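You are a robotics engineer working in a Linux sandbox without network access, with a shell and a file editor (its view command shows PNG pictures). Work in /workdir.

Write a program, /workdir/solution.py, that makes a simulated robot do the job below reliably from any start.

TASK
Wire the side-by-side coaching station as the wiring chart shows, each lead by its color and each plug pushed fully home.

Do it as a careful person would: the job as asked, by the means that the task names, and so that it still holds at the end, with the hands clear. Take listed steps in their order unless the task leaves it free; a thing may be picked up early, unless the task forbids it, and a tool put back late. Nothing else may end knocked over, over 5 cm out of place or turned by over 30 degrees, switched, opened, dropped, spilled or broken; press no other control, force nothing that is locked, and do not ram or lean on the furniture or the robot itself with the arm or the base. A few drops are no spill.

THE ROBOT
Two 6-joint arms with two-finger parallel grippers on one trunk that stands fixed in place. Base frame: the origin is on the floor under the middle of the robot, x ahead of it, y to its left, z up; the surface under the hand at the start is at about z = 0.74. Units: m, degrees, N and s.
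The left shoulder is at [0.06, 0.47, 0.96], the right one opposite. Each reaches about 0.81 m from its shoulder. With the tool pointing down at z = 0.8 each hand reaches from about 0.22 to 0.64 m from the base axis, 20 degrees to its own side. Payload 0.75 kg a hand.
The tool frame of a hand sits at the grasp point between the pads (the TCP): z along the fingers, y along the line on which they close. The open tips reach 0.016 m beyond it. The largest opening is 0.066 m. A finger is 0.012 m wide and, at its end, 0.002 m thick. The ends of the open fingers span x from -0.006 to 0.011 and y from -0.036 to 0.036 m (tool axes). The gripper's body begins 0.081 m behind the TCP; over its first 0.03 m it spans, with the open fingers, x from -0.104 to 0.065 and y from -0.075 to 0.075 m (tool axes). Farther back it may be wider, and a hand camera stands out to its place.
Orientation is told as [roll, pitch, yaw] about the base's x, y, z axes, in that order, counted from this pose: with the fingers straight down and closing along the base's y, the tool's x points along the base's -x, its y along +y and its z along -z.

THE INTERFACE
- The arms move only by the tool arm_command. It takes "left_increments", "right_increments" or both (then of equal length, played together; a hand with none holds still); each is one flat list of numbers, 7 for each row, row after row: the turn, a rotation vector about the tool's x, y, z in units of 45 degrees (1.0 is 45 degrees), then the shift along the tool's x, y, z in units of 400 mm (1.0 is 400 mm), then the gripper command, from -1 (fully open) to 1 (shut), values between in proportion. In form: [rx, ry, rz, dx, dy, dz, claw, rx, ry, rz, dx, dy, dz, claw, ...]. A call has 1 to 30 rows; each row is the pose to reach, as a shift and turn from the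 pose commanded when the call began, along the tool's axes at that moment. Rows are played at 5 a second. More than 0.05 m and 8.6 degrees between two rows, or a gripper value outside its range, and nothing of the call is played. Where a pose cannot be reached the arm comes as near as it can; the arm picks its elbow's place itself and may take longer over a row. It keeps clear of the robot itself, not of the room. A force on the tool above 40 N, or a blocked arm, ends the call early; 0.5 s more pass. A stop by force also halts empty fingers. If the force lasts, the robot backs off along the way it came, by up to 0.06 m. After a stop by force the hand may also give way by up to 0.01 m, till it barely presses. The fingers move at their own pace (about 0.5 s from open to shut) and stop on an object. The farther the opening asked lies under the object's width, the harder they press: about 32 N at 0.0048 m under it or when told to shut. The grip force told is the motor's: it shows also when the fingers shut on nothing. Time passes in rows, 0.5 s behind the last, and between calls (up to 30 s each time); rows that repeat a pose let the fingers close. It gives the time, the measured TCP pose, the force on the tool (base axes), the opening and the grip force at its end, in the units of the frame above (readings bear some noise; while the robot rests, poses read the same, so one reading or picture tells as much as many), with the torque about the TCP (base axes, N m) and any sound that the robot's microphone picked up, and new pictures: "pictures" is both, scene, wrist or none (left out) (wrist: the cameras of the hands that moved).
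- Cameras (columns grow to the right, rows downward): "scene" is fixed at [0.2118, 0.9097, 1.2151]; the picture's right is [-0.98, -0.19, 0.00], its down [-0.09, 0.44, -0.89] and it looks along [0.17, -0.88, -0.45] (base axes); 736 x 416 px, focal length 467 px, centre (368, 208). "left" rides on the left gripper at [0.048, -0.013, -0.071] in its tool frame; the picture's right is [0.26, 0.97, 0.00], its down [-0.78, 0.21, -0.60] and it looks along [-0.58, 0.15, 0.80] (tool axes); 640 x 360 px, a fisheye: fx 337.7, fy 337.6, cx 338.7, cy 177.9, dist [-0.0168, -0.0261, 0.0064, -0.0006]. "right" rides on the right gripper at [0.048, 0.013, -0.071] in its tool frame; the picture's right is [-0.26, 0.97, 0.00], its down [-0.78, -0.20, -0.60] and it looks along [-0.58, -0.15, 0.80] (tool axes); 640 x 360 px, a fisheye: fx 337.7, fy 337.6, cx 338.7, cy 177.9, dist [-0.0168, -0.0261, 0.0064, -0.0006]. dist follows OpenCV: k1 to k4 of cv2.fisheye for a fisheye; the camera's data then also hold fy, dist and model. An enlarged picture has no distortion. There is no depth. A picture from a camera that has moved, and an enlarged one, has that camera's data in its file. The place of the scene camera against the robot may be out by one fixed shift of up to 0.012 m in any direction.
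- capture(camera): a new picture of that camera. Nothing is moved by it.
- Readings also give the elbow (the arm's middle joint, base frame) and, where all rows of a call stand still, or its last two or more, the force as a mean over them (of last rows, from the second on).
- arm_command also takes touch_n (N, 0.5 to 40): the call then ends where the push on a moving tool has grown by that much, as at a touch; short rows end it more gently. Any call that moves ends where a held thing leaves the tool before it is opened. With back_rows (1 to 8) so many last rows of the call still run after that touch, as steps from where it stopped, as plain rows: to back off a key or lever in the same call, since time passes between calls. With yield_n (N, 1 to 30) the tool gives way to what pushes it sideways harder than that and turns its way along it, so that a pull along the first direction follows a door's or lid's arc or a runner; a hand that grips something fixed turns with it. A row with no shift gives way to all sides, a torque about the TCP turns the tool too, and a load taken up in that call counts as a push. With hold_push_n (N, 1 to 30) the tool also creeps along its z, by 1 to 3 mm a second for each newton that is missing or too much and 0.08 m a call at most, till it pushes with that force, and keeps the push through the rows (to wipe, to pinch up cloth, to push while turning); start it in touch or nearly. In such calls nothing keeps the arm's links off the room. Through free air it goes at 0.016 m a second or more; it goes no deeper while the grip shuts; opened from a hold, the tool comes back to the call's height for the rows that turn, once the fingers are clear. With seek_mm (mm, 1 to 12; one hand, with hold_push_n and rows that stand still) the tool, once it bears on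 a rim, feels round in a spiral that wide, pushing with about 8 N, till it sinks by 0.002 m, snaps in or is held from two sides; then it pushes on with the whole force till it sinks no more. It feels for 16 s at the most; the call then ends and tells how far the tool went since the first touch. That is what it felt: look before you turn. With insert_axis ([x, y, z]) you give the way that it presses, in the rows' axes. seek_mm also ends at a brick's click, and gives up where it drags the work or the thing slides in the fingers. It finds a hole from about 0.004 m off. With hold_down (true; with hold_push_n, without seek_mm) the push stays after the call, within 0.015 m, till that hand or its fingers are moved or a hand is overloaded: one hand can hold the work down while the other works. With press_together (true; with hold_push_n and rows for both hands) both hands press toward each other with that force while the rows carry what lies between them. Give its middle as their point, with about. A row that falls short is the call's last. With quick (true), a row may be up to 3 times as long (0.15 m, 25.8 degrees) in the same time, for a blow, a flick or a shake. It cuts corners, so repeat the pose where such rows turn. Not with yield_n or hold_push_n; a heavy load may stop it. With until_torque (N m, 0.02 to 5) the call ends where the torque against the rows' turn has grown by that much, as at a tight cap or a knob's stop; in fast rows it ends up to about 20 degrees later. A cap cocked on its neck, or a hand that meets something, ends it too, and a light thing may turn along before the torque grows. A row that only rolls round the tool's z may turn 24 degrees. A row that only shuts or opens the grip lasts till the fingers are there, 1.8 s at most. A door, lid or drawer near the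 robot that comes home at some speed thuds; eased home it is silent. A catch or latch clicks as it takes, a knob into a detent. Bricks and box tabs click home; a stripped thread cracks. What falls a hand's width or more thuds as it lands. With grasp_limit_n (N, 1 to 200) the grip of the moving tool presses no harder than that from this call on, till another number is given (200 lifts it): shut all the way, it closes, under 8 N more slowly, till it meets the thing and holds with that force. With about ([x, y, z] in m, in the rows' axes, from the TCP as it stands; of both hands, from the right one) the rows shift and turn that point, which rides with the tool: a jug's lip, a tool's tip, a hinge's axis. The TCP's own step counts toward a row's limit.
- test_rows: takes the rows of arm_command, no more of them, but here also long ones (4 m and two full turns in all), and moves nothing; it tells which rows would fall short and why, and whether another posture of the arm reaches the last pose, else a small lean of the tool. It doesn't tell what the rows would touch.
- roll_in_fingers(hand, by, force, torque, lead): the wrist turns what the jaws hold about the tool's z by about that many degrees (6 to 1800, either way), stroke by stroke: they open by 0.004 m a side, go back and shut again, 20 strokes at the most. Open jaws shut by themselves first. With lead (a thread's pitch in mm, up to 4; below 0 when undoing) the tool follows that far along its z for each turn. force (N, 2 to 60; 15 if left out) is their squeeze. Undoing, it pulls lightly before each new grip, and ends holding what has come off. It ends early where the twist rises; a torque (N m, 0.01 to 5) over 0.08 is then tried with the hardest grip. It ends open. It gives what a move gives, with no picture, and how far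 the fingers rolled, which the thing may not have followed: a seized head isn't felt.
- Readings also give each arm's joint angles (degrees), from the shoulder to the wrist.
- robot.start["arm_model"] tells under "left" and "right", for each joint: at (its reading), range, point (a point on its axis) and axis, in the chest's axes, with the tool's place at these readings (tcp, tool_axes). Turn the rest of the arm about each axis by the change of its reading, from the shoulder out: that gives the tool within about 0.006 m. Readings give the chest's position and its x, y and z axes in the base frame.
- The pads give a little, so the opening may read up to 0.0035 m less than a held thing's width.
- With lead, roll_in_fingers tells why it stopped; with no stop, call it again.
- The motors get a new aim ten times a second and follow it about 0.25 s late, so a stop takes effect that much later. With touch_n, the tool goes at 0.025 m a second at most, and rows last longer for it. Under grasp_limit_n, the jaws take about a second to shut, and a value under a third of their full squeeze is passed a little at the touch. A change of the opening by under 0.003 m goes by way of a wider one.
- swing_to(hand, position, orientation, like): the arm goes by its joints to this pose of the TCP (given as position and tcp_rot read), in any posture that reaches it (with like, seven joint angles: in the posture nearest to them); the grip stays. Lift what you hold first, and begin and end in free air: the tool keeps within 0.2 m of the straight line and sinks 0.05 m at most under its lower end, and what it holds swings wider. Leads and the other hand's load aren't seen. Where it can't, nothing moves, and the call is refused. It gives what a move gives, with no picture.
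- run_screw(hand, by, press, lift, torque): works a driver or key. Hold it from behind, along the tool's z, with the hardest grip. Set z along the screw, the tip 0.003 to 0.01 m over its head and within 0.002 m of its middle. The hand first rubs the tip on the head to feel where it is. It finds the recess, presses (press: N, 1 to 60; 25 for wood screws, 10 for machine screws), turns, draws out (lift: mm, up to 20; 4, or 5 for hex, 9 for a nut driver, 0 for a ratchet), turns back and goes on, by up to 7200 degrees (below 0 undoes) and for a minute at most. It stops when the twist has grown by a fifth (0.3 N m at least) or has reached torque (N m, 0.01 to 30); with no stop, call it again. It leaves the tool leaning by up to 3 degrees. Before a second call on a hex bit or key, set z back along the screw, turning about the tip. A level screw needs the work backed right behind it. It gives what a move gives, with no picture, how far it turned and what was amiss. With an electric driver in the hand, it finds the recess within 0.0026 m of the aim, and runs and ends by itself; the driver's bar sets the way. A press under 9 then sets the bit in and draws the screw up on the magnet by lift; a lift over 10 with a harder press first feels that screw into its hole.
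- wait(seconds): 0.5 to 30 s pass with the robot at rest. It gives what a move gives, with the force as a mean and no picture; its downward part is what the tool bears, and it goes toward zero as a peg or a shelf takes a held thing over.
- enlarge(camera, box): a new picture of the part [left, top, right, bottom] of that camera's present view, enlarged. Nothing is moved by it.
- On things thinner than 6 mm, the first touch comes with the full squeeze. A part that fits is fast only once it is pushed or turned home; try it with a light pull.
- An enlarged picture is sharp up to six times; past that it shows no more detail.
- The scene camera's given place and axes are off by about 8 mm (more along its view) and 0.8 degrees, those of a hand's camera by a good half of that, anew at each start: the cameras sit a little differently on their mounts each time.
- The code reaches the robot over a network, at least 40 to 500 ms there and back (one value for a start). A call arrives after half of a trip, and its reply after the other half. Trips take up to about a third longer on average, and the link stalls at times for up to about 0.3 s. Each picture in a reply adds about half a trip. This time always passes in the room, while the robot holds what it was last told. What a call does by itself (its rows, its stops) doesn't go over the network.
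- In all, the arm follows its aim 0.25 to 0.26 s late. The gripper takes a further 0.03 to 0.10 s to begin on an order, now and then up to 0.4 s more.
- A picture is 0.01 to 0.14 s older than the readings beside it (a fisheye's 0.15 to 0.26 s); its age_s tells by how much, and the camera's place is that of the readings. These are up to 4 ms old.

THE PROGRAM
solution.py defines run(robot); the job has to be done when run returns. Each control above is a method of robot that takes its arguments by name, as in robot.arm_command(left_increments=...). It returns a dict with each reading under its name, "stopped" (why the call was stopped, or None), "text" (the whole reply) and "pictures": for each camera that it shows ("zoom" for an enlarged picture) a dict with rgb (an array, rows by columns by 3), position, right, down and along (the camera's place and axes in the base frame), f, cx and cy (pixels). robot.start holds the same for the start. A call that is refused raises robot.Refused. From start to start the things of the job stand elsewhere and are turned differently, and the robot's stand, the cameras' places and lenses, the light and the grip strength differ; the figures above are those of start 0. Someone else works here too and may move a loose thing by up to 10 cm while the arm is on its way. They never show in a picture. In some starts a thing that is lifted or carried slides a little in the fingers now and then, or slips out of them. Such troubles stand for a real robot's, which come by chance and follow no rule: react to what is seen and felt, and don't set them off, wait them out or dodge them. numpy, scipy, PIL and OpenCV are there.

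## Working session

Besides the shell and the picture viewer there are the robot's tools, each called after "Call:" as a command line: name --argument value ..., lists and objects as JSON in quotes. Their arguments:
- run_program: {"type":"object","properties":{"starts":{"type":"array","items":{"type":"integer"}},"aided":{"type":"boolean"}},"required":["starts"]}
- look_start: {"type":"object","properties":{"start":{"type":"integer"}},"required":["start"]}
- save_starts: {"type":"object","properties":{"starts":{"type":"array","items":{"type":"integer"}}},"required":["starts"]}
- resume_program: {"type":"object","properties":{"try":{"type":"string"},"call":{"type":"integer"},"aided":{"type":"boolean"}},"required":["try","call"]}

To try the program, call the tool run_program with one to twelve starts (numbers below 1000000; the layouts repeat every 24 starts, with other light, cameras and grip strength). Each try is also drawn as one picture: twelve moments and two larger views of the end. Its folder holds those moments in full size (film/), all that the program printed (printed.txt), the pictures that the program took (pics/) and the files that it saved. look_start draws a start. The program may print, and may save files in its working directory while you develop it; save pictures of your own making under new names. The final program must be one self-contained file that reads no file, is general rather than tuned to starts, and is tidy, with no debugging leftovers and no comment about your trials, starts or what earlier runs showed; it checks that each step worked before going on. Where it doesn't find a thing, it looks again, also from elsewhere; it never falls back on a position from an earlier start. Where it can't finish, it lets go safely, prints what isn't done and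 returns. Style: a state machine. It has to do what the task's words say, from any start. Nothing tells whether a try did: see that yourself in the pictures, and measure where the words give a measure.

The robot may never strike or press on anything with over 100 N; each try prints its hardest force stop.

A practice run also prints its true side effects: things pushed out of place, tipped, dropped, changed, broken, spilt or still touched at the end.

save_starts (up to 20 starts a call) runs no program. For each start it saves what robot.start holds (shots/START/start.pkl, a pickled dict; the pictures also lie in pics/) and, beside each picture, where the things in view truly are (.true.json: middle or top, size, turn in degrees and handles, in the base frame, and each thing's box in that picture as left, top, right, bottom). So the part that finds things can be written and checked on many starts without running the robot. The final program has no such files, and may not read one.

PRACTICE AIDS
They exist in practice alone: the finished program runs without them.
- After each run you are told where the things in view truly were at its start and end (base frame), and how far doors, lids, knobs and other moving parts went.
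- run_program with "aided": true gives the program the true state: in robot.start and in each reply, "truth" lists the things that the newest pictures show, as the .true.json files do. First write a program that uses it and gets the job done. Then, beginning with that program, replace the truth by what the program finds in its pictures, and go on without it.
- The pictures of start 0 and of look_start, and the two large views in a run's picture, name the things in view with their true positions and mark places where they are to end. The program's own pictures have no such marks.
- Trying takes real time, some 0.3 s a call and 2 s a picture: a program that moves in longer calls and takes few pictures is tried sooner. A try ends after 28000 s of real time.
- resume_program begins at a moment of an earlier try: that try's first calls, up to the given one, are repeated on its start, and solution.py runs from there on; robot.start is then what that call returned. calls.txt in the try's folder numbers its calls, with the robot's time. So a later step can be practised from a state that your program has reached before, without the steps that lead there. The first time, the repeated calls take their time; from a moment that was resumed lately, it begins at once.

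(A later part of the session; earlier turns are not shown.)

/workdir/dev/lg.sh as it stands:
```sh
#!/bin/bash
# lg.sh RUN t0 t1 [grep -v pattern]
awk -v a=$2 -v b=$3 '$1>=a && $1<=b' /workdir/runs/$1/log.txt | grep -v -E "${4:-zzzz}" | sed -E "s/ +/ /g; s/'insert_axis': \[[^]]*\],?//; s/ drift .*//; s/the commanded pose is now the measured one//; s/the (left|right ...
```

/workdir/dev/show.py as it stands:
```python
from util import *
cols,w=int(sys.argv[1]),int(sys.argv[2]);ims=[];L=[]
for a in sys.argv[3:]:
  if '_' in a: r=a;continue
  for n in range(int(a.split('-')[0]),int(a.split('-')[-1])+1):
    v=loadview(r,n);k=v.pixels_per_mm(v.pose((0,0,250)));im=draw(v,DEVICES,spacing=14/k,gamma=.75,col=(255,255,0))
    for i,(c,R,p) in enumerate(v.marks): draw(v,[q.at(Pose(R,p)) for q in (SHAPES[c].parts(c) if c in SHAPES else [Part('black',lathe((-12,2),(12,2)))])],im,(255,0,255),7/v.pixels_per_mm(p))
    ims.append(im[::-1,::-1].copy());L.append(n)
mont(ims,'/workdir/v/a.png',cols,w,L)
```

```bash
cd /workdir; dev/lg.sh 018_start34 207 410
```

```text
 209.6 #105 l [-45.5 284.8 41. ] F [ 1.3 -1.4 2.3] gap 1.6   [-0.12 0.02 1.04 -0.96 -0.15 0.83] [ 3.98 -5.14 3.83]
 210.8 #106 l [-51. 289.9 22.9] F [ 1. -2.1 2. ] gap 1.6   [-0.09 0.25 -0.33 0.06 -0.02 -0.1 ] [-1.45 0. 0.71]
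 210.8 == let_go yellow None 0.9
 212.1 #107 l [-51.7 291.3 20.7] F [-1.1 -0.1 1.3] gap 17.7 
 214.3 #108 l [-69.8 284.9 112.1] F [ 1.1 -3.6 -3.2] gap 18.0 
 214.3 == choose yellow None 0.9
 214.3 order yellow:-125
 214.3 == search yellow None 0.9
 219.6 #109 l [-231.1 151. 218.7] F [ 0.6 -0.1 -2.8] gap 66.0   [-0.09 0.15 -1.35 0.59 0.21 -0.4 ] [-3.25 5.12 -5.69]
 219.6 #110 view 41 l f 476.2
 219.6 located 66 81 4 4
 219.6 learn left [0.13 0.14 0.13 0.56 0.57 0.57] [ 0.13 0. 0. 0.17 -0.01 -0.23]
 219.6 plug red [-121.48 -4.5 6. ] 57.58 0.49 0.0
 219.6 plug black [-199.45 51.76 6.5 ] 93.86 0.59 0.0
 219.6 plug black [-247.87 48.77 6.5 ] 94.41 0.46 0.0
 224.8 #111 l [-130.8 346.3 236.1] F [-3.3 0.7 -0.6] gap 66.0   [ 0.31 2.35 -0.89 -0.69 0.49 0.36] [-2.93 0.47 11.75]
 224.8 #112 view 42 l f 481.0
 224.8 located 240 264 4 4
 224.8 learn left [0.13 0.15 0.13 0.55 0.54 0.55] [-0.22 -0.2 -0.08 0.34 -0.27 -0.11]
 224.8 plug yellow [-199.41 196.11 6. ] 117.23 0.4 0.0
 228.8 #113 l [-250.2 205.6 217.1] F [ 3.9 -2.7 -0.7] gap 66.0   [ 0.13 -1.86 0.83 -0.26 -0.15 0.24] [ 2.86 -2.47 -7.28]
 228.8 #114 view 43 l f 462.7
 228.8 located 211 267 14 14
 228.8 learn left [0.14 0.14 0.13 0.56 0.58 0.58] [ 0.05 -0.3 -0.03 -0.27 -0.28 0.3 ]
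 228.8 plug yellow [-199.45 196.43 6. ] 116.01 0.48 0.0
 228.8 == choose_grasp yellow None 0.9
 228.8 grasp left [-199.45 196.43 6. ] 116.01 lean 22.0 roll 12.0 False -0.88
 228.8 == approach yellow coach amplifier LINE 0.9
 235.2 #115 l [-185.8 187.9 63.2] F [ 0. -0.8 1.9] gap 43.9   [ 0.02 -1.28 0.52 0.03 -0.24 -0.07] [-0.78 0.86 -7.35]
 235.2 #116 view 44 l f 581.6
 235.2 plug yellow [-200.14 196.7 6. ] 115.7 0.67 0.0
 235.2 lying 0.69 0.71 -3.58 0.0 5.96
 235.2 pose hover [-205.67 208.32 6. ] [ 0. 0. 115.59]
 235.2 TRUTH hover [0.38, 0.237, 0.746] err [7.92 8.06 1.39] yaw 26.0 tilt 90 [0.739, 0.753]
 235.2 close 0.67
 235.2 hindrance 0.09 -15.5 pitch -0.0 roll 0.0 covered False room 13.0
 235.2 == take yellow coach amplifier LINE 0.9
 237.4 #117 l [-196. 194.8 42.2] F [ 4.2 -3.4 -2.6] gap 25.0   [-0.05 -0.57 0.41 0.07 -0.37 0.19] [-0.31 0.12 -2.31]
 239.1 #118 l [-196.7 195.3 22.8] F [-1.4 0.9 6. ] gap 24.9   [ 0.01 0. -0.14 -0.06 -0.08 -0.1 ] [-1.01 0.56 -0.22]
 240.3 #119 l [-196.5 196.1 21.7] F [-2.9 2.9 6.5] gap 14.7 
 241.1 #120 l [-196.2 196.1 21.5] F [-5.1 5.4 12.4] gap 14.3   [ 0.12 0.16 0.02 0.04 -0.57 -0.16] [-0.32 1.45 2.01]
 242.3 #121 l [-195. 196. 21.2] F [-3.7 3.6 11.8] gap 10.3 
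 242.3 pose gripped [-204.81 209.75 5.72] [ 7.74 11.91 115.19]
 242.3 TRUTH gripped [0.38, 0.236, 0.746] err [7.07 5.62 1.7 ] yaw 26.0 tilt 90 [0.738, 0.753]
 242.3 aloft 2.01 10.3
 242.3 == lift yellow coach amplifier LINE 0.9
 244.4 #122 l [-186.4 188.1 67.1] F [ 0.1 0.6 -3.2] gap 10.3   [ 0.06 -0.41 -0.09 -0.02 0.13 0.16] [-0.74 1.02 -3.39]
 244.4 #123 view 45 l f 626.3
 244.4 fits 0.45 0.52 [ 0. 0.39 0.34 -2.36 0.41 0.93]
 244.4 lifted 0.52 [ 0. -0.18 0.44 -3.36 0.45 1.52]
 244.4 pose lifted [-194.87 198.76 53.3 ] [ 8.31 12.04 115.45]
 244.4 TRUTH lifted [0.389, 0.228, 0.792] err [6.12 8.76 0.22] yaw 25.0 tilt 90 [0.784, 0.799]
 244.4 == carry yellow coach amplifier LINE 0.9
 251.0 #124 l [-46.1 271.1 41.3] F [-0.2 -0.6 0.6] gap 10.3   [ 0.17 0.06 -0.31 -1.35 0.22 1.26] [-1.91 -0.02 -1.23]
 251.0 == align yellow coach amplifier LINE 0.9
 251.0 #125 view 46 l f 572.1
 251.0 located 3 14 0 0
 251.0 learn left [0.15 0.17 0.14 0.88 0.7 0.81] False
 251.0 fits 0.52 0.55 [-0.01 -1.64 0.38 1. 0.24 -0.16]
 251.0 in hand 0.52 [ 0. -1.23 0.05 0.57 0.07 0.33]
 251.0 pose align [-32.43 270.91 27.2 ] [-0.46 -0.82 -0.05]
 251.0 TRUTH align [0.534, 0.31, 0.767] err [ 3.07 11.25 1.67] yaw -88.0 tilt 90 [0.76, 0.774]
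 252.6 #126 l [-40.1 271.7 41.2] F [-4.9 1.5 1.4] gap 10.3   [ 0.11 -0. -0.35 -0.33 0.4 0.48] [-1.13 0.56 -1.45]
 253.4 #127 l [-34.1 270. 42.5] F [-4. 1.5 1. ] gap 10.3   [-0.1 -0.2 0.41 -0.24 -0.41 0.13] [ 0.39 -1.16 -0.22]
 254.2 #128 l [-30.3 270.7 41.6] F [-3.7 2.2 0.7] gap 10.3   [-0.04 -0.17 0.12 -0.18 -0.13 0.09] [-0.39 -0.47 -1.11]
 255.3 #129 l [-38.2 271.2 42.1] F [ 4.7 -1. -2. ] gap 10.3   [ 0.03 -0.2 0.28 -0.08 -0.19 0.06] [ 0.7 0.01 -0.61]
 256.3 #130 l [-34.6 270.1 44.1] F [-4.2 1.1 2.3] gap 10.3   [-0.17 0.16 0.03 0.21 -0.17 -0.16] [-0.12 -1.1 1.45]
 257.1 #131 l [-30. 271.7 42.6] F [-3.8 1.6 1.2] gap 10.3   [-0.01 0.01 -0.1 0.38 0.09 -0.19] [-0.02 0.49 -0.14]
 257.1 pose before [-16.5 271.68 28.33] [ 0.18 -0.1 -0.11]
 257.1 TRUTH before [0.551, 0.311, 0.768] err [ 4.12 11.76 1.45] yaw -86.0 tilt 89 [0.761, 0.776]
 257.1 == insert yellow coach amplifier LINE 0.9
 275.1 #132 l [-12.1 270. 42.9] F [-16.7 3.3 -0.7] gap 10.3 {'hold_push_n': 19, 'seek_mm': 1.5, } went: [0.0052, -0.0002, 0.0003]
 276.0 #133 l [-12.9 269.6 41.9] F [2.4 1.7 3.3] gap 10.3 
 276.0 pose pushed [ 0.23 269.86 27.27] [0.54 1.47 0.64]
 276.0 TRUTH pushed [0.566, 0.309, 0.768] err [ 2.42 12. 2.24] yaw -93.0 tilt 91 [0.76, 0.775]
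 293.6 #134 l [-10.5 269.8 42.4] F [-6.9 1.8 -4. ] gap 10.3 {'hold_push_n': 24, 'seek_mm': 4, } went: [0.0029, 0.0003, -0.0001]
 294.4 #135 l [-11.1 269.6 42.1] F [8.3 1.6 0.6] gap 10.3 
 294.4 pose pushed [ 2.07 269.86 27.67] [0.53 0.96 0.57]
 294.4 TRUTH pushed [0.566, 0.309, 0.767] err [ 0.58 11.98 0.94] yaw -97.0 tilt 92 [0.759, 0.775]
 295.4 #136 l [-14.6 264.8 41. ] F [ 4. 0.8 -2.2] gap 20.8 
 297.0 #137 l [-26.9 261.9 93.7] F [ 4.8 -1.6 -1.9] gap 20.4 
 297.0 == check yellow coach amplifier LINE 0.9
 301.4 #138 l [-32.5 255.2 171.1] F [-5. 1.7 -0.6] gap 66.0   [-0.9 2.47 -4.13 -0.48 3.22 -0.64] [-8.31 -7.32 1.25]
 301.4 #139 view 47 l f 612.9
 301.4 located 116 161 0 0
 301.4 learn left [0.13 0.14 0.13 0.54 0.56 0.57] [-0.18 -0.08 -0. 0.15 0.19 -0.94]
 301.4 seat 0.57 [-3.38 0.03 -0.41] coach amplifier LINE
 301.4 !! the plug is not fully home
 301.4 == press yellow coach amplifier LINE 1.9
 306.4 #140 l [-51.6 271. 75.8] F [ 1.3 -0.6 1.7] gap 24.6   [-0.2 0.22 -0.19 0.64 -0.21 -0.77] [-1.14 -0.04 0.95]
 307.4 #141 l [-45.3 272.1 58.4] F [-4.1 1.1 1.7] gap 24.6   [ 0.08 -0.1 0.38 0.18 -0.52 -0.22] [1.17 1.09 0.63]
 308.6 #142 l [-40.9 270.2 40.9] F [-3.4 0.4 1. ] gap 24.6   [-0.01 -0.19 0.41 -0.13 -0.12 0.27] [ 1.56 -0.79 0.13]
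 309.4 #143 l [-38.8 271.4 39.1] F [-4.3 2.1 1.9] gap 24.6   [ 0.04 0.01 -0.29 0.25 0.46 -0.01] [-0.3 0.37 -0.74]
 310.7 #144 l [-38.4 271.8 39. ] F [-2.7 0.2 1. ] gap 5.6 
 327.9 #145 l [-35.7 273. 36. ] F [-13.6 -3.2 -1.7] gap 5.7 {'hold_push_n': 24, 'seek_mm': 4, } went: [0.0024, 0.0017, -0.0008]
 328.7 #146 l [-36. 272.3 34.5] F [ 2. -2.7 2.5] gap 5.7 
 329.9 #147 l [-37.3 273.4 33.5] F [-0.2 -0.5 -1.6] gap 17.7 
 331.6 #148 l [-48.2 275. 85.5] F [ 4.7 -1.3 -1.8] gap 17.7 
 331.6 == check yellow coach amplifier LINE 1.9
 335.9 #149 l [-29.5 263.7 169.4] F [-5.6 1.6 -0.5] gap 65.8   [-0.12 2.24 -4.04 0.13 3.19 -1.09] [-5.24 1.15 -0.45]
 335.9 #150 view 48 l f 631.3
 335.9 located 128 177 0 0
 335.9 learn left [0.13 0.14 0.12 0.54 0.55 0.57] [-0.24 -0.06 0.04 0.05 -0.26 -1.45]
 335.9 seat 0.54 [-2.44 0.09 -0.48] coach amplifier LINE
 335.9 !! the plug is not fully home
 335.9 == press yellow coach amplifier LINE 2.9
 340.8 #151 l [-33.5 272.5 74.6] F [0.7 0.2 1.7] gap 24.8   [-0.03 0.18 -0.49 0.97 0.45 -0.81] [-0.52 1.39 -0.13]
 341.9 #152 l [-28.8 270.5 59. ] F [-4.1 1.4 2. ] gap 24.8   [-0.11 -0.01 0.39 0. -0.69 0.02] [ 0.24 -0.54 1.22]
 342.9 #153 l [-24.6 271.2 41.3] F [-4.5 1.1 1.3] gap 24.8   [-0.02 0.03 0.04 0.31 -0.02 -0.46] [0.46 0.12 0.57]
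 343.7 #154 l [-20.7 270.6 39.7] F [-3.8 1. 1.8] gap 24.8   [-0.05 -0.09 0.2 -0.04 -0.19 -0.07] [ 0.28 -0.54 -0.01]
 344.9 #155 l [-19.7 270.3 39.6] F [-2.4 0.9 3.5] gap 10.5 
 362.1 #156 l [-16.7 269.8 37.1] F [-7.4 -1.8 6.6] gap 10.3 {'hold_push_n': 24, 'seek_mm': 4, } went: [0.0028, -0.0004, -0.0026]
 362.9 #157 l [-17.7 270.2 37.1] F [14.1 -3.2 -0.7] gap 10.3 
 364.2 #158 l [-23.5 268.3 33.9] F [ 2.5 -0.8 -0.4] gap 20.4 
 365.8 #159 l [-37.4 268.9 82.9] F [ 3.2 -1.7 -1.1] gap 20.4 
 365.8 == check yellow coach amplifier LINE 2.9
 370.1 #160 l [-34.3 261.3 164.7] F [-4.9 1.8 -0.1] gap 65.8   [-0.49 2.13 -4.76 -0.02 3.12 -0.2 ] [-10.06 -1.28 -5.15]
 370.1 #161 view 49 l f 612.7
 370.1 located 139 176 0 0
 370.1 learn left [0.13 0.14 0.12 0.54 0.54 0.56] [-0.19 -0.04 0.03 -0.05 -0.1 -1.21]
 370.1 seat 0.54 [-2.51 0.15 -0.39] coach amplifier LINE
 370.1 !! the plug is not fully home
 370.1 == press yellow coach amplifier LINE 3.9
 375.1 #162 l [-49.6 272. 75.9] F [1.4 0.1 1.6] gap 24.8   [-0.08 0.17 -0.11 0.84 -0.12 -1.21] [-0.02 0.87 1.1 ]
 376.1 #163 l [-46.1 270.5 59.6] F [-3.9 1.8 1.5] gap 24.8   [-0.05 0.31 -0.17 -0.25 0.04 0.29] [-0.54 -0.67 1.73]
 377.1 #164 l [-41. 270.6 40.7] F [-3.4 1. 1.7] gap 24.8   [ 0.01 -0.05 0.03 -0.09 0.23 0.31] [ 0.55 -0.55 -0.13]
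 377.9 #165 l [-37.2 270.3 39.6] F [-4.5 0.9 1.7] gap 24.8   [-0.12 -0.2 0.4 -0.02 -0.46 -0.18] [ 0.38 -0.86 -0.28]
 379.1 #166 l [-36.7 270.4 39.4] F [-3.6 0.4 3.2] gap 5.8 
 396.3 #167 l [-35.2 271.6 36.7] F [-13.4 0.1 1.8] gap 6.1 {'hold_push_n': 24, 'seek_mm': 4, } went: [0.0014, 0.0013, -0.0008]
 397.1 #168 l [-35.4 271.1 35.9] F [ 3. -0.4 1.8] gap 6.1 
 398.4 #169 l [-36.7 270.3 35.4] F [ 2.8 -0.7 -0.8] gap 18.1 
 400.0 #170 l [-48.2 268.4 88.1] F [ 4.5 -1.7 -1.6] gap 18.1 
 400.0 == check yellow coach amplifier LINE 3.9
 404.4 #171 l [-30.4 260.7 171.6] F [-3.7 1.3 -0.1] gap 65.5   [-0.68 2.72 -4.43 0.69 3.64 -1.28] [-6.22 -1.86 1.75]
 404.4 #172 view 50 l f 628.9
 404.4 located 133 177 0 0
 404.4 learn left [0.13 0.14 0.12 0.53 0.54 0.55] [-0.18 -0.04 -0.03 -0.11 -0.23 -1.01]
 404.4 seat 0.54 [-2.58 0.19 -0.3 ] coach amplifier LINE
 404.4 !! the plug is not fully home
 404.4 == press yellow coach amplifier LINE 4.9
 409.3 #173 l [-34.2 270.6 73.5] F [0.8 0.3 2. ] gap 25.6   [-0.15 -0.17 0.05 0.17 -0.23 0. ] [-1.02 -0.56 -1.44]
```

```bash
cd /workdir/dev; python show.py 2 800 018_start34 46 47 48 52
```

```text
(no output)
```

View /workdir/v/a.png

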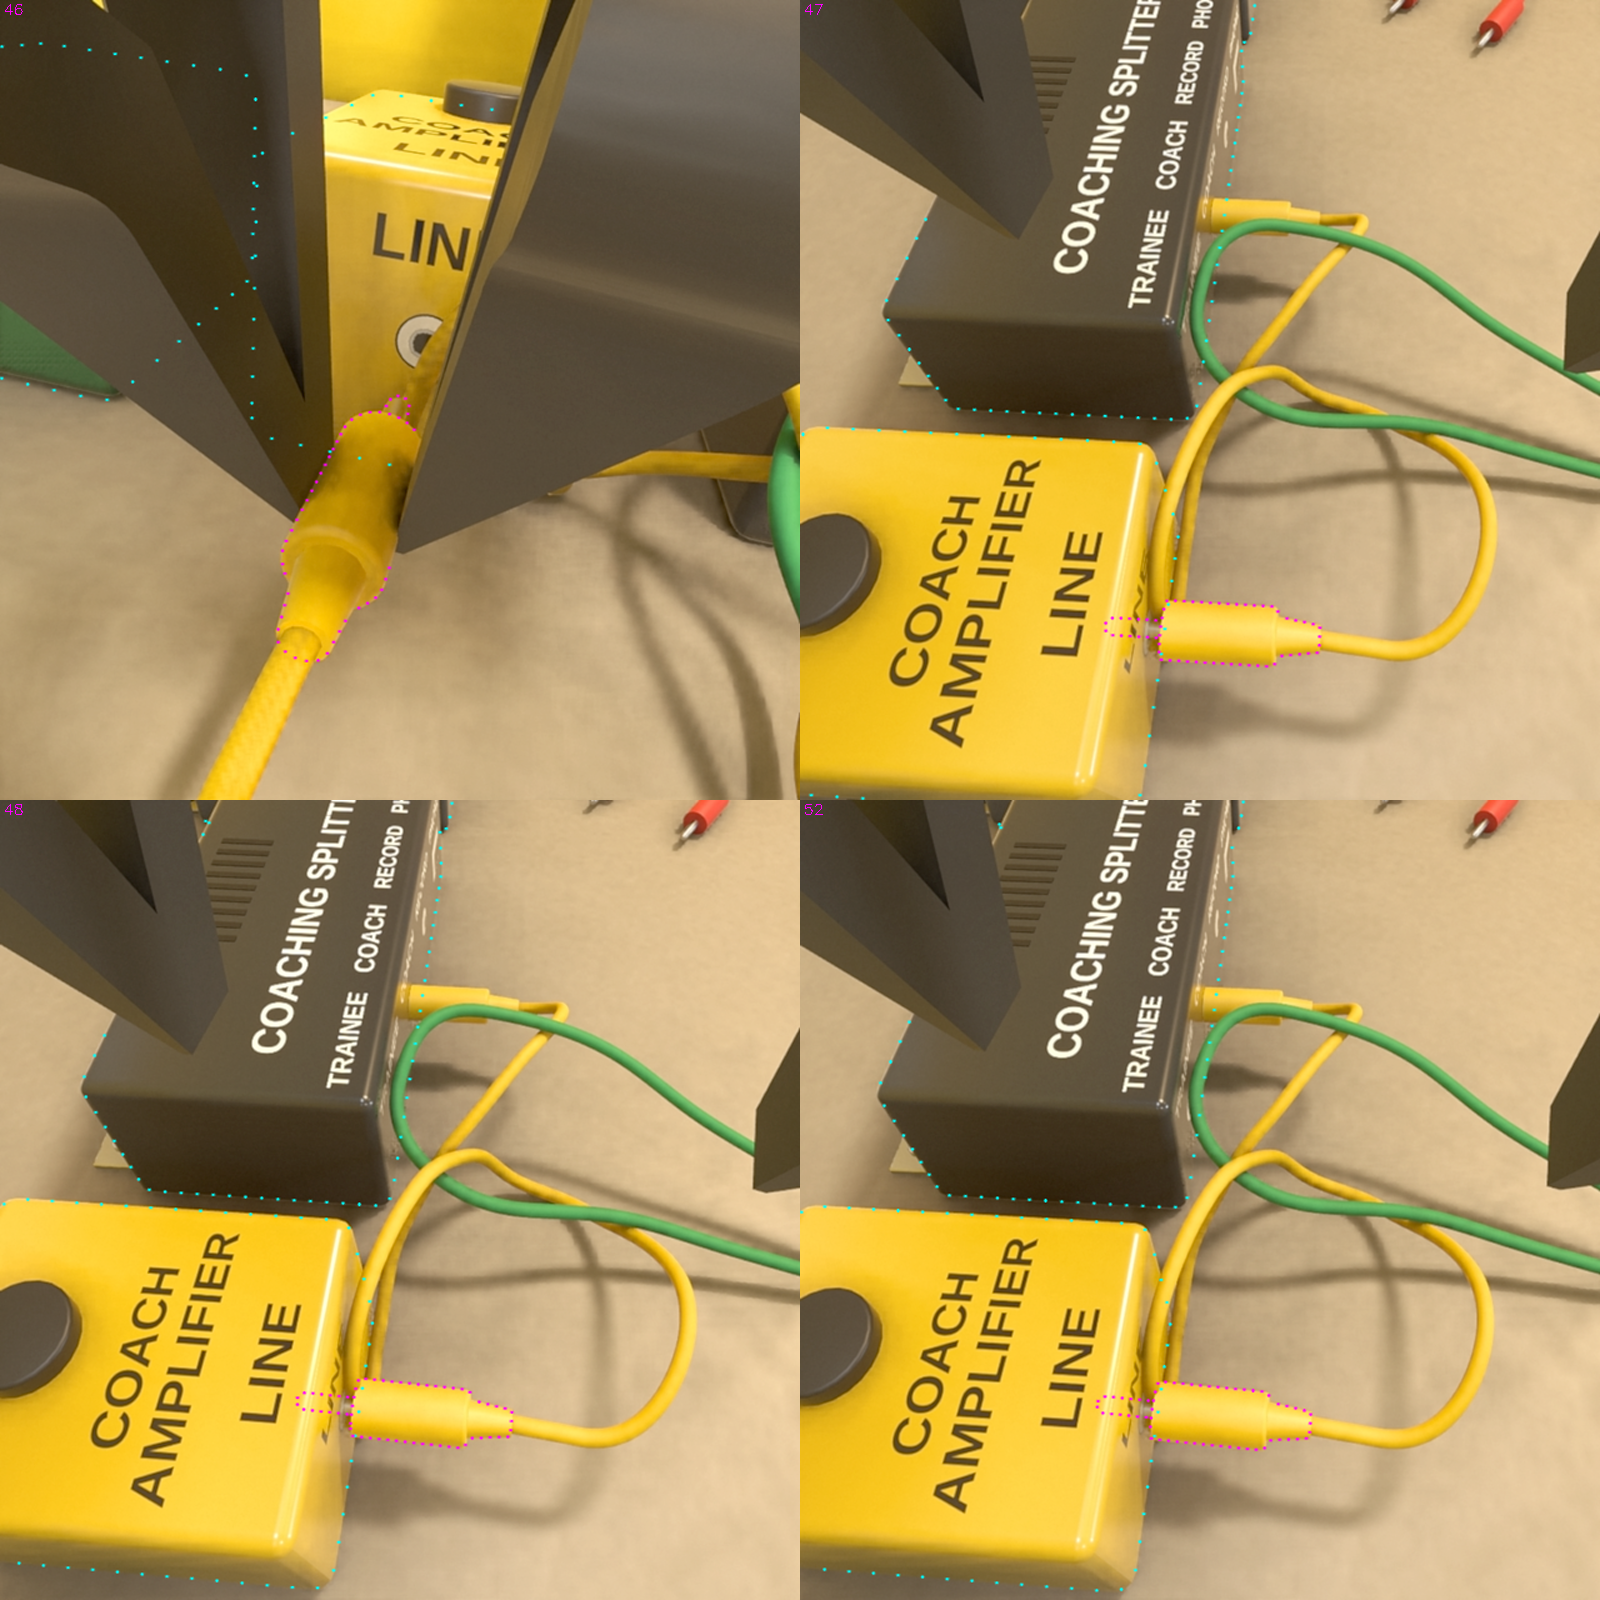

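```bash
cd /workdir; cat src/60_arm.py
```

```text
OPEN = 66.0
JOINT_LAG = np.radians([0.15, 0.5, 0.42, 0.1, 0.2, 0.15])  # how far a joint comes to rest behind its command
LAG_PER_TORQUE = np.radians([0, 0.085, 0, 0, 0, 0])
PLATE = np.array([(-500, -900, 0), (186, 900, 840)])  # the robot's own plate, in the base frame
MOVED = np.radians([0.15, 0.2, 0.25, 0.3, 0.3, 0.3])  # a joint that turned more than this has broken free
WOUND_UP = np.array([13, 7, 6])  # how far a push that runs to its end leaves the left arm's command from the tool


class Interrupted(Exception):
    """A move ended early or could not be made."""


@lru_cache(maxsize=None)
def hand_points(opening):
    """Points all over the hand, in the tool's axes."""
    pieces = HAND + [part.points for part in fingers(opening, FINGER, KNUCKLE, CARRIAGE)]
    share = np.linspace(0, 1, 7)[:, None, None, None]
    return np.unique(np.vstack([(share * p[:, None] + (1 - share) * p).reshape(-1, 3) for p in pieces]).round(1), axis=0)


def fisheye_pixels(picture, rays):
    intrinsics = np.array([[picture["f"], 0, picture["cx"]], [0, picture["fy"], picture["cy"]], [0, 0, 1]])
    flat = (rays[:, :2] / np.maximum(rays[:, 2:], 1e-3))[None]
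    return cv2.fisheye.distortPoints(flat, intrinsics, np.array(picture["dist"], float))[0]


class Arm:
    """One arm with its gripper and camera. Poses are the tool's true ones in the station's frame."""

    def __init__(self, robot, name, station):
        self.robot, self.name, self.side = robot, name, 1 if name == "left" else -1
        chest = Pose(turn(rotvec(np.array(robot.start["chest axes"]).T)), 1000 * np.array(robot.start["chest position"]))
        self.linkage = Linkage(robot.start["arm_model"][name], chest)
        self.lens = robot.start["pictures"][name]
        self.read(robot.start)
        self.aim, self.aim_doubt, self.opening = self.reading, 4.0, OPEN
        self.told_mount = self.reading.inv @ camera_pose(self.lens)
        self.calibration = Calibration(self.linkage, station.inv, self.told_mount)

    def read(self, reply):
        turned = Rotation.from_euler("xyz", reply[self.name + "_tcp_rot"], degrees=True).as_matrix()
        self.reading = Pose(turned @ TOOL_DOWN, 1000 * np.array(reply[self.name + "_position"]))
        told = np.radians(reply[self.name + "_joint angles"])[self.linkage.used]
        self.q = self.linkage.inverse(self.reading, told)[0]
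        self.gap = 1000 * reply[self.name + "_finger_gap"]
        self.force = np.array(reply[self.name + "_force"])
        self.reply = reply

    @property
    def pose(self):
        return self.calibration.tool(self.q)

    @property
    def thickness(self):
        """The width of what the fingers hold, allowing for the pads' give."""
        return self.gap + 1.2

    @property
    def mount(self):
        return self.calibration.mount

    def lag(self, q):
        return JOINT_LAG + LAG_PER_TORQUE * abs(self.linkage.weight_torques(q))

    def posture(self, pose):
        """The joint readings for a pose, with the elbow up and the wrist bent down, or None out of reach."""
        local = self.calibration.base.inv @ pose
        x, y, _ = local(-200 * Z) - self.linkage.points[1]
        waist = -self.side * np.arctan2(y, x)
        twist = waist + self.side * np.arctan2(-local.R[0, 1], local.R[1, 1])
        q, miss = self.calibration.joints(pose, np.array([waist, 0.4, 1.5, 0, 1.2, twist]))
        q = wrap(q)
        within = np.all((q > self.linkage.limits[:, 0]) & (q < self.linkage.limits[:, 1]))
        return q if miss < 1 and within and q[4] > 0 else None

    def strain(self, pose):
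        """How awkward the posture for a pose is: 0 at ease, infinite where it should not be taken."""
        hand = (self.calibration.base.inv @ pose)(hand_points(30))
        q = self.posture(pose) if np.linalg.norm(hand - np.clip(hand, *PLATE), axis=1).min() > 5 else None
        if q is None:
            return np.inf
        shoulder, (elbow, forearm, wrist, twist) = q[1] / DEG, abs(q[2:]) / DEG
        shares = np.array([ramp(shoulder, 61, 68.5), ramp(elbow, 60, 32), ramp(elbow, 135, 160), ramp(forearm, 30, 90),
                           ramp(wrist, 32, 11), ramp(wrist, 105, 120), ramp(twist, 155, 169)])
        return np.sum(shares ** 2) if shares.max() < 1 else np.inf

    def rows(self, aims):
        rows = [np.r_[self.aim.step_to(aim) / spread(45, 400), 1 - 2 * min(self.opening / OPEN, 1)] for aim in aims]
        return {self.name + "_increments": np.ravel(rows).tolist()}

    def can_reach(self, pose):
        """Asks the robot itself whether it gets from here to a pose nearby."""
        aim = self.linkage.forward(self.calibration.joints(pose, self.q)[0])[0]
        return "fall short" not in self.robot.test_rows(**self.rows([aim]))["text"]

    def play(self, aims, **options):
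        """Commands a row for each aim, a pose as the readings give it. Returns why it was stopped, if it was."""
        for first in range(0, len(aims), 30):
            batch = aims[first:first + 30]
            self.read(self.robot.arm_command(**self.rows(batch), **options))
            line, self.aim = [self.aim] + batch, batch[-1]
            if "on the row's line" in self.reply["text"]:
                passed = [a.moved(a.step_to(b) * k) for a, b in zip(line, batch) for k in np.linspace(0, 1, 20)]
                self.aim, self.aim_doubt = min(passed, key=lambda aim: np.linalg.norm(aim.p - self.reading.p)), 2.0
            elif "now the measured" in self.reply["text"] or np.any(abs(self.aim.step_to(self.reading)) > spread(12, 70)):
                self.aim, self.aim_doubt = self.reading, 4.0
            trace(self, options)  #DEV
            if self.reply["stopped"]:
                return self.reply["stopped"]
        return None

    def follow_aim(self, before):
        """After a free move, corrects the belief of where the command lies by how far each joint trails it."""
        command, moved, lag = self.linkage.inverse(self.aim, self.q)[0], self.q - before, self.lag(self.q)
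        trail = command - self.q
        usual = np.where(abs(moved) > MOVED, np.sign(moved) * lag, np.clip(trail, -1.2 * lag, 1.2 * lag))
        gain = 1.0 if abs(usual - trail).max() > 2 * DEG else self.aim_doubt / (self.aim_doubt + 1)
        self.aim, self.aim_doubt = self.linkage.forward(command + gain * (usual - trail))[0], gain + 0.6

    def way(self, start, end, pace):
        """The aims between two postures: the tool goes straight and turns as the joints would turn it."""
        first, last = self.linkage.forward(start)[0], self.linkage.forward(end)[0]
        count = 1
        while True:
            shares = np.arange(1, count + 1) / count
            aims = [Pose(self.linkage.forward(start + k * (end - start))[0].R, first.p + k * (last.p - first.p)) for k in shares]
            steps = np.array([a.step_to(b) for a, b in zip([first] + aims, aims)]) / spread(8.2, 47)
            excess = np.linalg.norm(steps.reshape(-1, 3), axis=1).max() / pace
            if excess <= 1:
                return aims
            count = int(count * excess) + 1

    def go(self, *poses, pace=1.0, rest=0, free=True):
        """Moves through poses, commanding each joint beyond its goal by the lag that it will keep."""
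        aims, goal, command = [], self.q, self.linkage.inverse(self.aim, self.q)[0]
        for pose in poses:
            before, goal, start = goal, self.posture(pose), command
            if goal is None:
                raise Interrupted("out of reach")
            command = goal + self.lag(goal) * np.clip((goal - before) / (0.06 * DEG), -1, 1)
            aims += self.way(start, command, pace)
        stopped = self.play(aims + aims[-1:] * rest)
        if stopped:
            raise Interrupted(stopped)
        if free:
            self.follow_aim(before)
        note("      go", (goal - self.q) / DEG, self.pose.p - pose.p)  #DEV

    def fly(self, pose, height=120, pace=1.0):
        """Moves to a pose by a way on which the whole hand keeps this high above the table."""
        def raised(low):
            return low.shifted(max(height - low(hand_points(OPEN))[:, 2].min(), 0) * Z)

        if np.all(abs(self.pose.step_to(pose)) < spread(12, 25)):
            return self.go(pose, pace=0.5, rest=1)
        ends = [raised(end) for end in (self.pose, pose) if raised(end).p[2] > end.p[2] + 5]
        return self.go(*[end for end in ends if self.posture(end) is not None], pose, pace=pace, rest=2)

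    def park(self):
        self.fly(self.calibration.base @ Pose(tool_axes(0, 0), (310, self.side * 470, TABLE_HEIGHT + 220)))

    def grip(self, opening):
        """Moves the fingers, and again if a stop halted them."""
        self.opening = opening
        if self.play([self.aim] * 2):
            self.play([self.aim.shifted(0.5 * Z)] * 2)

    def shift(self, *shifts):
        """Shifts the command through these offsets, as far as the arm can follow."""
        corners = np.vstack([np.zeros(3), *shifts]) @ self.calibration.base.R
        self.play([self.aim.shifted(offset) for a, b in zip(corners, corners[1:])
                   for offset in np.linspace(a, b, 2 + int(np.linalg.norm(b - a) / 18))[1:]])

    def push(self, force, seek):
        """Pushes toward the devices, feeling for a hole, and eases off again. Tells whether something snapped in."""
        stopped = self.play([self.aim] * 6, hold_push_n=force, seek_mm=seek, insert_axis=self.pose.R[0].tolist())
        snapped = "snap" in self.reply["text"].partition("heard:")[2].split("\n")[0]
        if not stopped:
            if "now the measured" not in self.reply["text"]:
                self.aim, self.aim_doubt = self.reading.shifted(WOUND_UP * (1, self.side, 1)), 4.0
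            self.play([self.reading])
        for _ in range(3):
            if self.force[0] < -8:
                self.shift(self.force[0] / 4 * X)
        return snapped

    def look(self, point, radius):
        """An enlarged view of what lies within `radius` of a point."""
        camera = self.pose @ self.mount
        corners = fisheye_pixels(self.lens, camera.inv(point) + radius * grid((-1, 1), (-1, 1), (0,)))
        size = np.array(self.lens["rgb"].shape[1::-1])
        box = np.r_[np.clip(corners.min(axis=0), 0, size - 60), np.clip(corners.max(axis=0), 60, size)]
        picture = self.robot.enlarge(camera=self.name, box=np.round(box).astype(int).tolist())["pictures"]["zoom"]
        view = View(picture, camera)
        view.hidden = view.cover([part.at(self.pose) for part in fingers(self.gap, FINGER, KNUCKLE)], 0.7)
        view.built = view.cover(DEVICES, 2.0)
        keep(self, view, picture, self.reply.get("truth"))  #DEV
        return view

    def look_at_held(self, point, radius):
        """A view of what the fingers hold, of which only the one on the camera's side hides anything."""
        view = self.look(point, radius)
        near = [part.at(self.pose) for part in fingers(self.gap, FINGER, KNUCKLE) if self.side * part.points[0, 1] < 0]
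        view.hidden, view.built = view.cover(near, 0.7), view.hidden
        return view

    def find_mount(self, views):
        """Finds the camera's true place on the hand from views of the open fingers, adding one with this background."""
        view = self.look(self.pose((0, 0, 5)), 62)
        view.pose, view.hidden, view.built = Pose(), 0 * view.hidden, view.hidden | view.built
        parts, sigma = [part.at(self.told_mount.inv) for part in fingers(self.gap, FINGER)], spread(0.4, (4, 4, 8))
        guesses = [Match(view, parts, Pose(p=depth * Z), (1, 3), 3).search(sigma, 2000)[0] for depth in (-7, 7)]
        view.maps.clear()
        views.append(view)
        fits = [fit_pose(views, parts, guess, Pose(), sigma, (2, 1, 0.5, 0.4), 2)
                for guess in guesses + [self.mount.inv @ self.told_mount]]
        pose, _, found = max(fits, key=lambda fit: fit[2])
        self.calibration.mount = self.told_mount @ pose.inv
        self.calibration.solve()
        note("mount", self.name, self.mount.p, found)  #DEV
        return found > 0.7

    def learn_from(self, view, focus):
        """Corrects the view's pose against the devices, and the calibration with it. Tells whether it could."""
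        doubt = self.calibration.doubt(self.q, focus)
        guess = view.pose  #DEV
        covariance = locate_view(view, focus, doubt)
        note("    learn", self.name, doubt / spread(1, 1), covariance is not None and Pose(p=focus).step_to(view.pose @ guess.inv @ Pose(p=focus)) / spread(1, 1))  #DEV
        if covariance is not None:
            self.calibration.learn(self.q, view.pose, focus, covariance)
            view.built = view.cover(DEVICES, 2.0)
        return covariance is not None

    def viewing(self, point, heading, dip, distance):
        """The tool's pose from which the camera sees a point just past the fingertips."""
        ray = unit(np.array([24.0, 0.0, 16.0]) - self.mount.p)
        R = tool_axes(0, np.arccos(-ray[0]) - dip)
        R = turn((heading - np.arctan2(*(R @ ray)[1::-1])) * Z) @ R
        return Pose(R, point - R @ (self.mount.p + distance * ray))
```

```bash
cd /workdir; cat src/70_plan.py
```

```text
# ---------------------------------------------------------------- planning

LEANS = np.radians([22, 30, 16, 38, 46])
ROLLS = np.radians([0, -12, 12, -22, 22, -30, 30])
SLANT = np.radians([2.2, 0, 1.5])  # half of the roll and yaw that a socket's play allows a plug
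GRIP_AT = -15.5  # the middle of the pads along a plug
JAW_ROOM, TIGHT_ROOM = 13.0, 7.0  # how much wider than a plug the fingers open, in the clear and among other things
SHADOW_OR_THING = 0.6  # how much a black patch on the table counts as clutter
AROUND_PLUG = grid(range(-33, 18, 3), range(-21, 22, 3), (0,))


def shove(pose, goal):
    """How far a move to the goal drives a plug back along its stiff cable, whose loop then pushes other things."""
    return max((pose.p - goal) @ pose.R[:, 0], 0)


def grip_pose(lean, depth, along=GRIP_AT):
    """The tool in a plug's frame, with the fingertips `depth` past the plug's axis."""
    R = tool_axes(0, lean)
    tips = grid((-1.5, 8.5), (0,), (16,)) @ R.T
    middle = tips.mean(axis=0)
    on_axis = middle - R[:, 2] * (middle[2] - tips[:, 2].min() - depth) / R[2, 2]
    return Pose(R, along * X - on_axis)


def entry(arm, socket, tool):
    """The strain, and the plug's pose when home, if held by a tool at this pose in its frame.

    Where the socket is at the end of the arm's reach, the plug is slanted a little toward the shoulder.
    """
    options = []
    for share in (0, 1, 2):
        home = Pose(turn(-arm.side * share * SLANT), socket.centre)
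        options.append((max(arm.strain(home.shifted(x * X) @ tool) for x in (3, -30)) + 0.4 * share, home))
    return min(options, key=lambda option: option[0])


def first_touch(arm, socket, shape):
    """Where a plug is to be, from home, as its tip meets the socket.

    That is a little toward the shoulder, since the soft arm pushes away from there; a flat plug looks lower than it is.
    """
    to_shoulder = unit(arm.calibration.base(arm.linkage.points[1]) - socket.centre)
    return np.array([-shape.tip[0], to_shoulder[1] * (0.6 if shape.round else 1.1), 0.25 if shape.round else -0.6])


@lru_cache(maxsize=None)
def entry_strain(arm, socket, lean):
    return entry(arm, socket, grip_pose(lean, 6))[0]


@dataclass
class Grasp:
    """A way of taking a plug off the table."""
    arm: Arm
    plug: Plug
    lean: float
    roll: float
    backward: bool = False
    along: float = GRIP_AT
    room: float = JAW_ROOM
    covered: bool = False
    cost: float = np.inf

    @property
    def axis(self):
        """The plug's frame once the shut fingers have set it square to them."""
        return Pose(self.plug.footprint.R @ turn(self.plug.pitch * Y) @ turn(self.roll * X), self.plug.pose.p)

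    @property
    def width(self):
        return self.plug.span(self.axis.R[:, 1])

    @property
    def squaring(self):
        """How far the fingers roll a flat plug as they shut."""
        return 0.0 if self.plug.shape.round else wrap(4 * (self.roll - self.plug.roll)) / 4

    def pose(self, room, height=0.0):
        """The tool this high above where its fingers, `room` wider than the plug, reach down round it."""
        axis, about = self.axis, Pose(turn(np.pi * self.backward * Z), self.along * X)
        pose = axis @ about @ grip_pose(self.lean, 6, 0)
        lowest = min(pose(part.points)[:, 2].min() for part in fingers(self.width + room, FINGER))
        return pose.shifted(axis.R[:, 2] * max(-lowest, 0) / axis.R[2, 2] + height * Z)

    @property
    def hover(self):
        pose = self.pose(JAW_ROOM, 50)
        return pose.shifted(-30 * pose.R[:, 2] * (1, 1, 0))


@dataclass
class Tow:
    """A plug that is to be drawn by its cable: where it is or was lost from sight, and how far it is from the grip."""
    end: np.ndarray
    length: float
    least: float = 40.0  # how far it has to be drawn

    def landing(self, spot):
        """Where the plug comes to lie if the grip is taken to this spot, on the table or above it."""
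        way, reach = (spot - self.end) * (1, 1, 0), np.sqrt(max(self.length ** 2 - spot[2] ** 2, 0))
        return self.end + unit(way) * max(np.linalg.norm(way) - reach, 0)


class Search:
    """The odds that a lead's missing plug lies at each place on the table."""
    PLACES = np.moveaxis(np.mgrid[-300:81:20, -580:621:20, 6:7][..., 0], 0, -1).astype(float)

    def __init__(self, colour, hints, ends):
        x, y, _ = np.moveaxis(self.PLACES, -1, 0)
        self.colour, self.room = colour, np.where((x > -10) & (abs(y) < 410) | (x < -270), 0.03, 1)
        self.odds = self.room * (0.001 + 0.05 * self.near(np.mean(ends, axis=0), 250) + sum(self.near(hint, 50) for hint in hints))

    def near(self, point, reach):
        return np.exp(-0.5 * np.sum((self.PLACES - point) ** 2, axis=-1) / reach ** 2)

    @property
    def likeliest(self):
        return self.PLACES.reshape(-1, 3)[ndimage.gaussian_filter(self.odds, 2.5, mode="constant").argmax()]

    def take_in(self, view, plugs):
        """Lowers the odds where the view shows the table, and raises them where the lead leaves it and at unclear plugs."""
        uv = view.project(self.PLACES)
        lead = view.likeness(self.colour) * (view.hidden | cv2.dilate(view.built, np.ones((41, 41))) == 0)
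        coloured = sample(cv2.dilate(lead, np.ones((25, 25))), uv) > 0.6
        clear = ndimage.minimum_filter(view.shows_well(self.PLACES), 3)
        leaving = np.minimum(8 * ndimage.gaussian_filter(np.float32(coloured & ~clear), 2), 1)
        self.odds *= (1 - 0.8 * self.near(self.likeliest, 60)) * np.where(clear, 0.03 + 0.15 * coloured, 0.7 + 4 * leaving)
        self.odds += sum(self.odds.max() * self.room * self.near(plug.middle, 40) for plug in plugs if plug.score < 0.45)


class Table:
    """What is known to lie on the table and to sit in the sockets."""
    CORNER = np.array([-320.0, -640.0])
    CELLS = (440, 1280)

    def __init__(self):
        self.loose, self.seated = [], {}
        self.failed = []  # plugs as they lay when a try at taking them failed
        self.random, self.whim = np.random.default_rng(0), 0.0  # whim: how much chance varies the choice of grasp
        self.clutter = np.full(self.CELLS, 0.3, np.float32)
        self.cells = np.dstack([np.moveaxis(np.indices(self.CELLS), 0, -1) + self.CORNER + 0.5, np.full(self.CELLS, 2.0)])

    def update(self, view, colours):
        """Takes over what the view shows: the clutter, and the loose plugs of these colours."""
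        seen = view.shows_well(self.cells)
        things = np.max([view.likeness(colour) * (SHADOW_OR_THING if colour == "black" else 1) for colour in SHAPES], axis=0)
        self.clutter[seen] = sample(things, view.project(self.cells[seen]))
        view.built = view.built | view.cover([part.at(Pose(p=socket.centre)) for socket, colour in self.seated.items()
                                              for part in SHAPES[colour].parts(colour)], 3.0)
        found = [plug for colour in colours for plug in find_plugs(view, colour)]
        for plug in found: mark([view], plug.colour, plug.pose); note("    plug", plug.colour, plug.middle, plug.pose.heading / DEG, plug.score, plug.roll / DEG, *plug.under)  #DEV

        def same(new, old, within):
            return new.colour == old.colour and view.apart(new.middle, old.middle) < within

        def outdated(old):
            body = old.pose(grid(range(-34, 0, 4), (-2, 2), (0,)))
            gone = view.shows_well(body).all() and sample(view.likeness(old.colour), view.project(body)).mean() < 0.2
            return gone or any(same(new, old, 12) and (new.score > old.score - 0.1 or not same(new, old, 7)) for new in found)

        kept = [old for old in self.loose if not outdated(old)]
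        self.loose = kept + [new for new in found if not any(same(new, old, 12) for old in kept)]
        return found

    def close_look(self, view, expected):
        """Takes over a close view of a plug or a piece of cable, and returns that as the view shows it."""
        self.forget(expected)
        found = self.update(view, [expected.colour])
        if expected.shape is CORD:
            return sharpened(view, refit(view, expected, spread((0, 0, 4), (1, 5.5, 0))), spread(0.5, 0.4))
        near = [plug for plug in found if view.apart(plug.middle, expected.middle) < 25]
        if not any(view.apart(plug.pose.p, expected.pose.p) < 8 for plug in near):
            near.append(expected)
        plug = max((judged(view, lying_plug(view, guess)) for guess in near),
                   key=lambda plug: plug.score - view.apart(plug.middle, expected.middle) / 100)
        self.loose = [other for other in self.loose if other.colour != plug.colour or view.apart(other.middle, plug.middle) > 10] + [plug]
        return plug

    def failures(self, plug):
        return sum(plug.is_at(other, 15) for other in self.failed)

    def trust(self, plug):
        return min(plug.score, 0.65) - 0.05 * self.failures(plug) * (plug.score < 0.6)

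    def unplugged(self, colour):
        return 2 - list(self.seated.values()).count(colour)

    def plugs(self, colour, least=0.3):
        """The likeliest loose plugs of a lead."""
        likely = [plug for plug in self.loose if plug.colour == colour and self.trust(plug) > least]
        return sorted(likely, key=self.trust, reverse=True)[:self.unplugged(colour)]

    def all_found(self, colour):
        return len(self.plugs(colour, 0.45)) == self.unplugged(colour)

    def buries(self, socket, plugs):
        """How much a plug in this socket would stand in the way of taking these loose ones."""
        return sum(ramp(abs(plug.middle[1] - socket.y), 45, 20) * ramp(plug.middle[0], -150, -50) for plug in plugs)

    def forget(self, plug):
        self.loose = [other for other in self.loose if not plug.is_at(other, 8)]

    def litter(self, points):
        """The share of these places on the table that something covers."""
        return sample(self.clutter, (points[:, :2] - self.CORNER)[:, ::-1], 1.0).mean()

    def beside(self, plug, along, width):
        """The share of two strips, either side of a plug at this place along it, that something covers."""
        strip = grid(along + np.arange(-7, 7), plug.across / 2 + np.arange(2, width), (0,))
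        places = plug.footprint(np.vstack([strip, strip * (1, -1, 1)]))
        others = [other.footprint.inv(places) + BODY_LENGTH / 2 * X for other in self.loose if other.score > 0.5 and not plug.is_at(other, 10)]
        return max([self.litter(places)] + [np.all(abs(local) < (15, 7, 1), axis=1).mean() for local in others])

    def in_the_way(self, plug):
        """How much lies where the fingers would close on a plug, at the best place along it, and that place."""
        return min((self.beside(plug, x, 9) + abs(x - GRIP_AT) / 40, x) for x in GRIP_AT + np.arange(-3, 3))

    def clearance(self, pose, opening):
        """The hand's distance from the devices, the chart's side of the table and the seated plugs."""
        boxes = [[(150, -450, 0), (500, 450, 300)]]
        for part in DEVICES:
            low, high = part.points.min(axis=0), part.points.max(axis=0)
            boxes += [[low, (*high[:2], (2 * DEVICE_HEIGHT + high[2]) / 3)], [low + 30 * X, high + 10 * Z]]
        boxes += [socket.centre + [(-40, -7, -6), (0, 7, 6)] for socket in self.seated]
        low, high = np.array(boxes, float).transpose(1, 0, 2)[:, :, None]
        points = pose(hand_points(round(opening)))
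        points = points[points[:, 0] > -60]
        return np.linalg.norm(points - np.clip(points, low, high), axis=2).min(initial=20)

    def grasp_cost(self, grasp):
        upper_finger = (grasp.width + 3) * abs(np.sin(grasp.roll))
        if abs(grasp.squaring) > 31 * DEG or upper_finger > grasp.plug.middle[2] + grasp.plug.span(Z) / 2 - 1:
            return np.inf
        pose = grasp.pose(JAW_ROOM)
        cost = grasp.arm.strain(pose)
        if cost == np.inf or pose(np.vstack(HAND))[:, 2].min() < 5:
            return np.inf
        room = min(self.clearance(pose, grasp.width + JAW_ROOM), self.clearance(grasp.hover, 44))
        if room < 2 or grasp.arm.strain(grasp.hover) == np.inf:
            return np.inf
        cost += self.whim * self.random.random() + (grasp.squaring / (24 * DEG)) ** 4
        return cost + 2 * ramp(room, 9, 2) + (grasp.roll / (18 * DEG)) ** 2 + abs(grasp.lean - LEANS[0]) / (30 * DEG)

    def direct_grasp(self, arms, plug, socket, rolls=ROLLS):
        """The easiest grasp with which the same hand can also put the plug into the socket, or None."""
        grasps, rolls = [], [roll for roll in rolls if plug.shape.round or abs(roll - plug.roll) < 45 * DEG]
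        for arm, lean in product(arms, LEANS):
            strain = entry_strain(arm, socket, lean)
            for roll in rolls if strain < np.inf else ():
                grasps.append(Grasp(arm, plug, lean, roll))
                grasps[-1].cost = 1.5 * strain + 0.4 * (lean < LEANS[0]) + self.grasp_cost(grasps[-1])
        return min((grasp for grasp in grasps if grasp.cost < np.inf), key=lambda grasp: grasp.cost, default=None)

    def any_grasp(self, arms, plug):
        """The easiest grasp for moving the plug on the table, or None."""
        grasps = [Grasp(arm, plug, *how) for arm in arms for how in product(np.radians([22, 0, 38, -20]), ROLLS, (False, True))]
        turned = plug.shape is CORD and plug.pose.R[0, 0] < -0.3
        for grasp in grasps:
            grasp.cost = self.grasp_cost(grasp) + (grasp.backward != turned)
        return min((grasp for grasp in grasps if grasp.cost < np.inf), key=lambda grasp: grasp.cost, default=None)

    def tows(self, arms, path, colour, tow):
        """Ways (cost, grasp, tow) of gripping a cable along this path; `tow` holds for the path's start."""
        options = []
        for length, piece in list(cord_pieces(path, colour))[:50:2]:
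            hindrance = self.in_the_way(piece)[0] + 0.2 * self.failures(piece)
            if hindrance < 0.2 + 0.25 * self.whim and len(options) < 5 and (grasp := self.any_grasp(arms, piece)):
                options.append((grasp.cost + 12 * hindrance + length / 30, grasp, replace(tow, length=tow.length + length)))
        return options

    def set_down(self, arm, pose, held):
        """The pose lowered till the fingertips or what they hold all but touch the table, or None if it is awkward."""
        points = np.vstack([hand_points(round(arm.gap + 6)), held.points])
        pose = pose.shifted((2.5 - pose(points)[:, 2].min()) * Z)
        return pose if arm.strain(pose) < 1.2 and self.clearance(pose, 30) > 8 and pose(held.middle)[2] < 30 else None

    def resting_place(self, arms, arm, held, socket, roll):
        """The tool's pose that lays the held plug, rolled, on a bare spot from which it can be plugged in."""
        now = arm.pose @ held.pose
        anchors = [end.centre for end, colour in self.seated.items() if colour == held.colour]
        spots = [Pose(turn(heading * DEG * Z), (x, y, held.shape.height / 2))
                 for x, y, heading in product(range(-135, -50, 25), range(-420, 440, 30), range(-90, 181, 30))]

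        def trouble(spot):
            taut = any(np.linalg.norm(spot.p - anchor) > 300 for anchor in anchors)
            way = np.linalg.norm(spot.p - now.p) + 1.5 * abs(spot.p[1] - socket.y) + 2 * shove(now, spot.p)
            turning = abs(wrap(spot.heading - now.heading)) + 0.8 * abs(spot.heading)
            return 10 * taut + 12 * self.litter(spot(AROUND_PLUG)) + way / 300 + turning / 3

        easiest = 1.5 * min(entry_strain(taker, socket, lean) for taker, lean in product(arms, LEANS))
        fallback = None
        for spot in sorted(spots, key=trouble)[:400]:
            pose = self.set_down(arm, spot @ Pose(turn(roll * X)) @ held.pose.inv, held)
            grasp = pose and self.direct_grasp(arms, replace(held, pose=spot), socket, (0,))
            if grasp and grasp.cost < easiest + 2 + self.whim:
                return pose
            fallback = fallback or pose
        return fallback

    def towing_poses(self, arm, held, tow, spots):
        """The tool's poses with the held cable at these spots, first those that draw its plug onto a bare place in the open."""
        now = arm.pose @ held.pose
        for anchor in (end.centre - 60 * X for end, colour in self.seated.items() if colour == held.colour):
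            slack = max(CORD_LENGTH - tow.length - 40, np.linalg.norm(now.p - anchor))
            spots = spots[np.linalg.norm(spots - anchor, axis=1) <= slack]

        def trouble(spot):
            drawn, landing = np.linalg.norm(spot - tow.end) - tow.length, tow.landing(spot)
            outside = max(abs(landing[0] + 130) - 45, 0) + max(tow.least - drawn, 0)
            litter = self.litter(landing + AROUND_PLUG) + 0.3 * self.litter(spot + AROUND_PLUG)
            return outside / 20 + 6 * litter + np.linalg.norm(spot - now.p) / 120

        for spot in sorted(spots, key=trouble)[:100]:
            swing = wrap(np.arctan2(*(tow.end - spot)[1::-1]) - now.heading)
            for share in (0.7, 0.35, 0):
                yield Pose(turn((now.heading + share * swing) * Z), spot) @ held.pose.inv

    def towing_place(self, arm, held, tow):
        """The tool's pose that lays the held cable down so that its plug is drawn into the open, or None."""
        poses = self.towing_poses(arm, held, tow, grid(range(-200, -50, 20), range(-480, 500, 20), (2,)))
        return next(filter(None, (self.set_down(arm, pose, held) for pose in poses)), None)

    def hauling_place(self, arm, held, tow):
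        """The tool's pose that raises the held cable so that its plug is drawn straight in from the table's edge, or None."""
        spots = grid(range(-160, 21, 20), arm.pose.p[1] + np.arange(-60, 61, 30), np.linspace(35, max(0.8 * tow.length, 40), 6))
        poses = self.towing_poses(arm, held, tow, spots)
        return next((pose for pose in poses if arm.strain(pose) < 1.5 and self.clearance(pose, 30) > 15), None)
```

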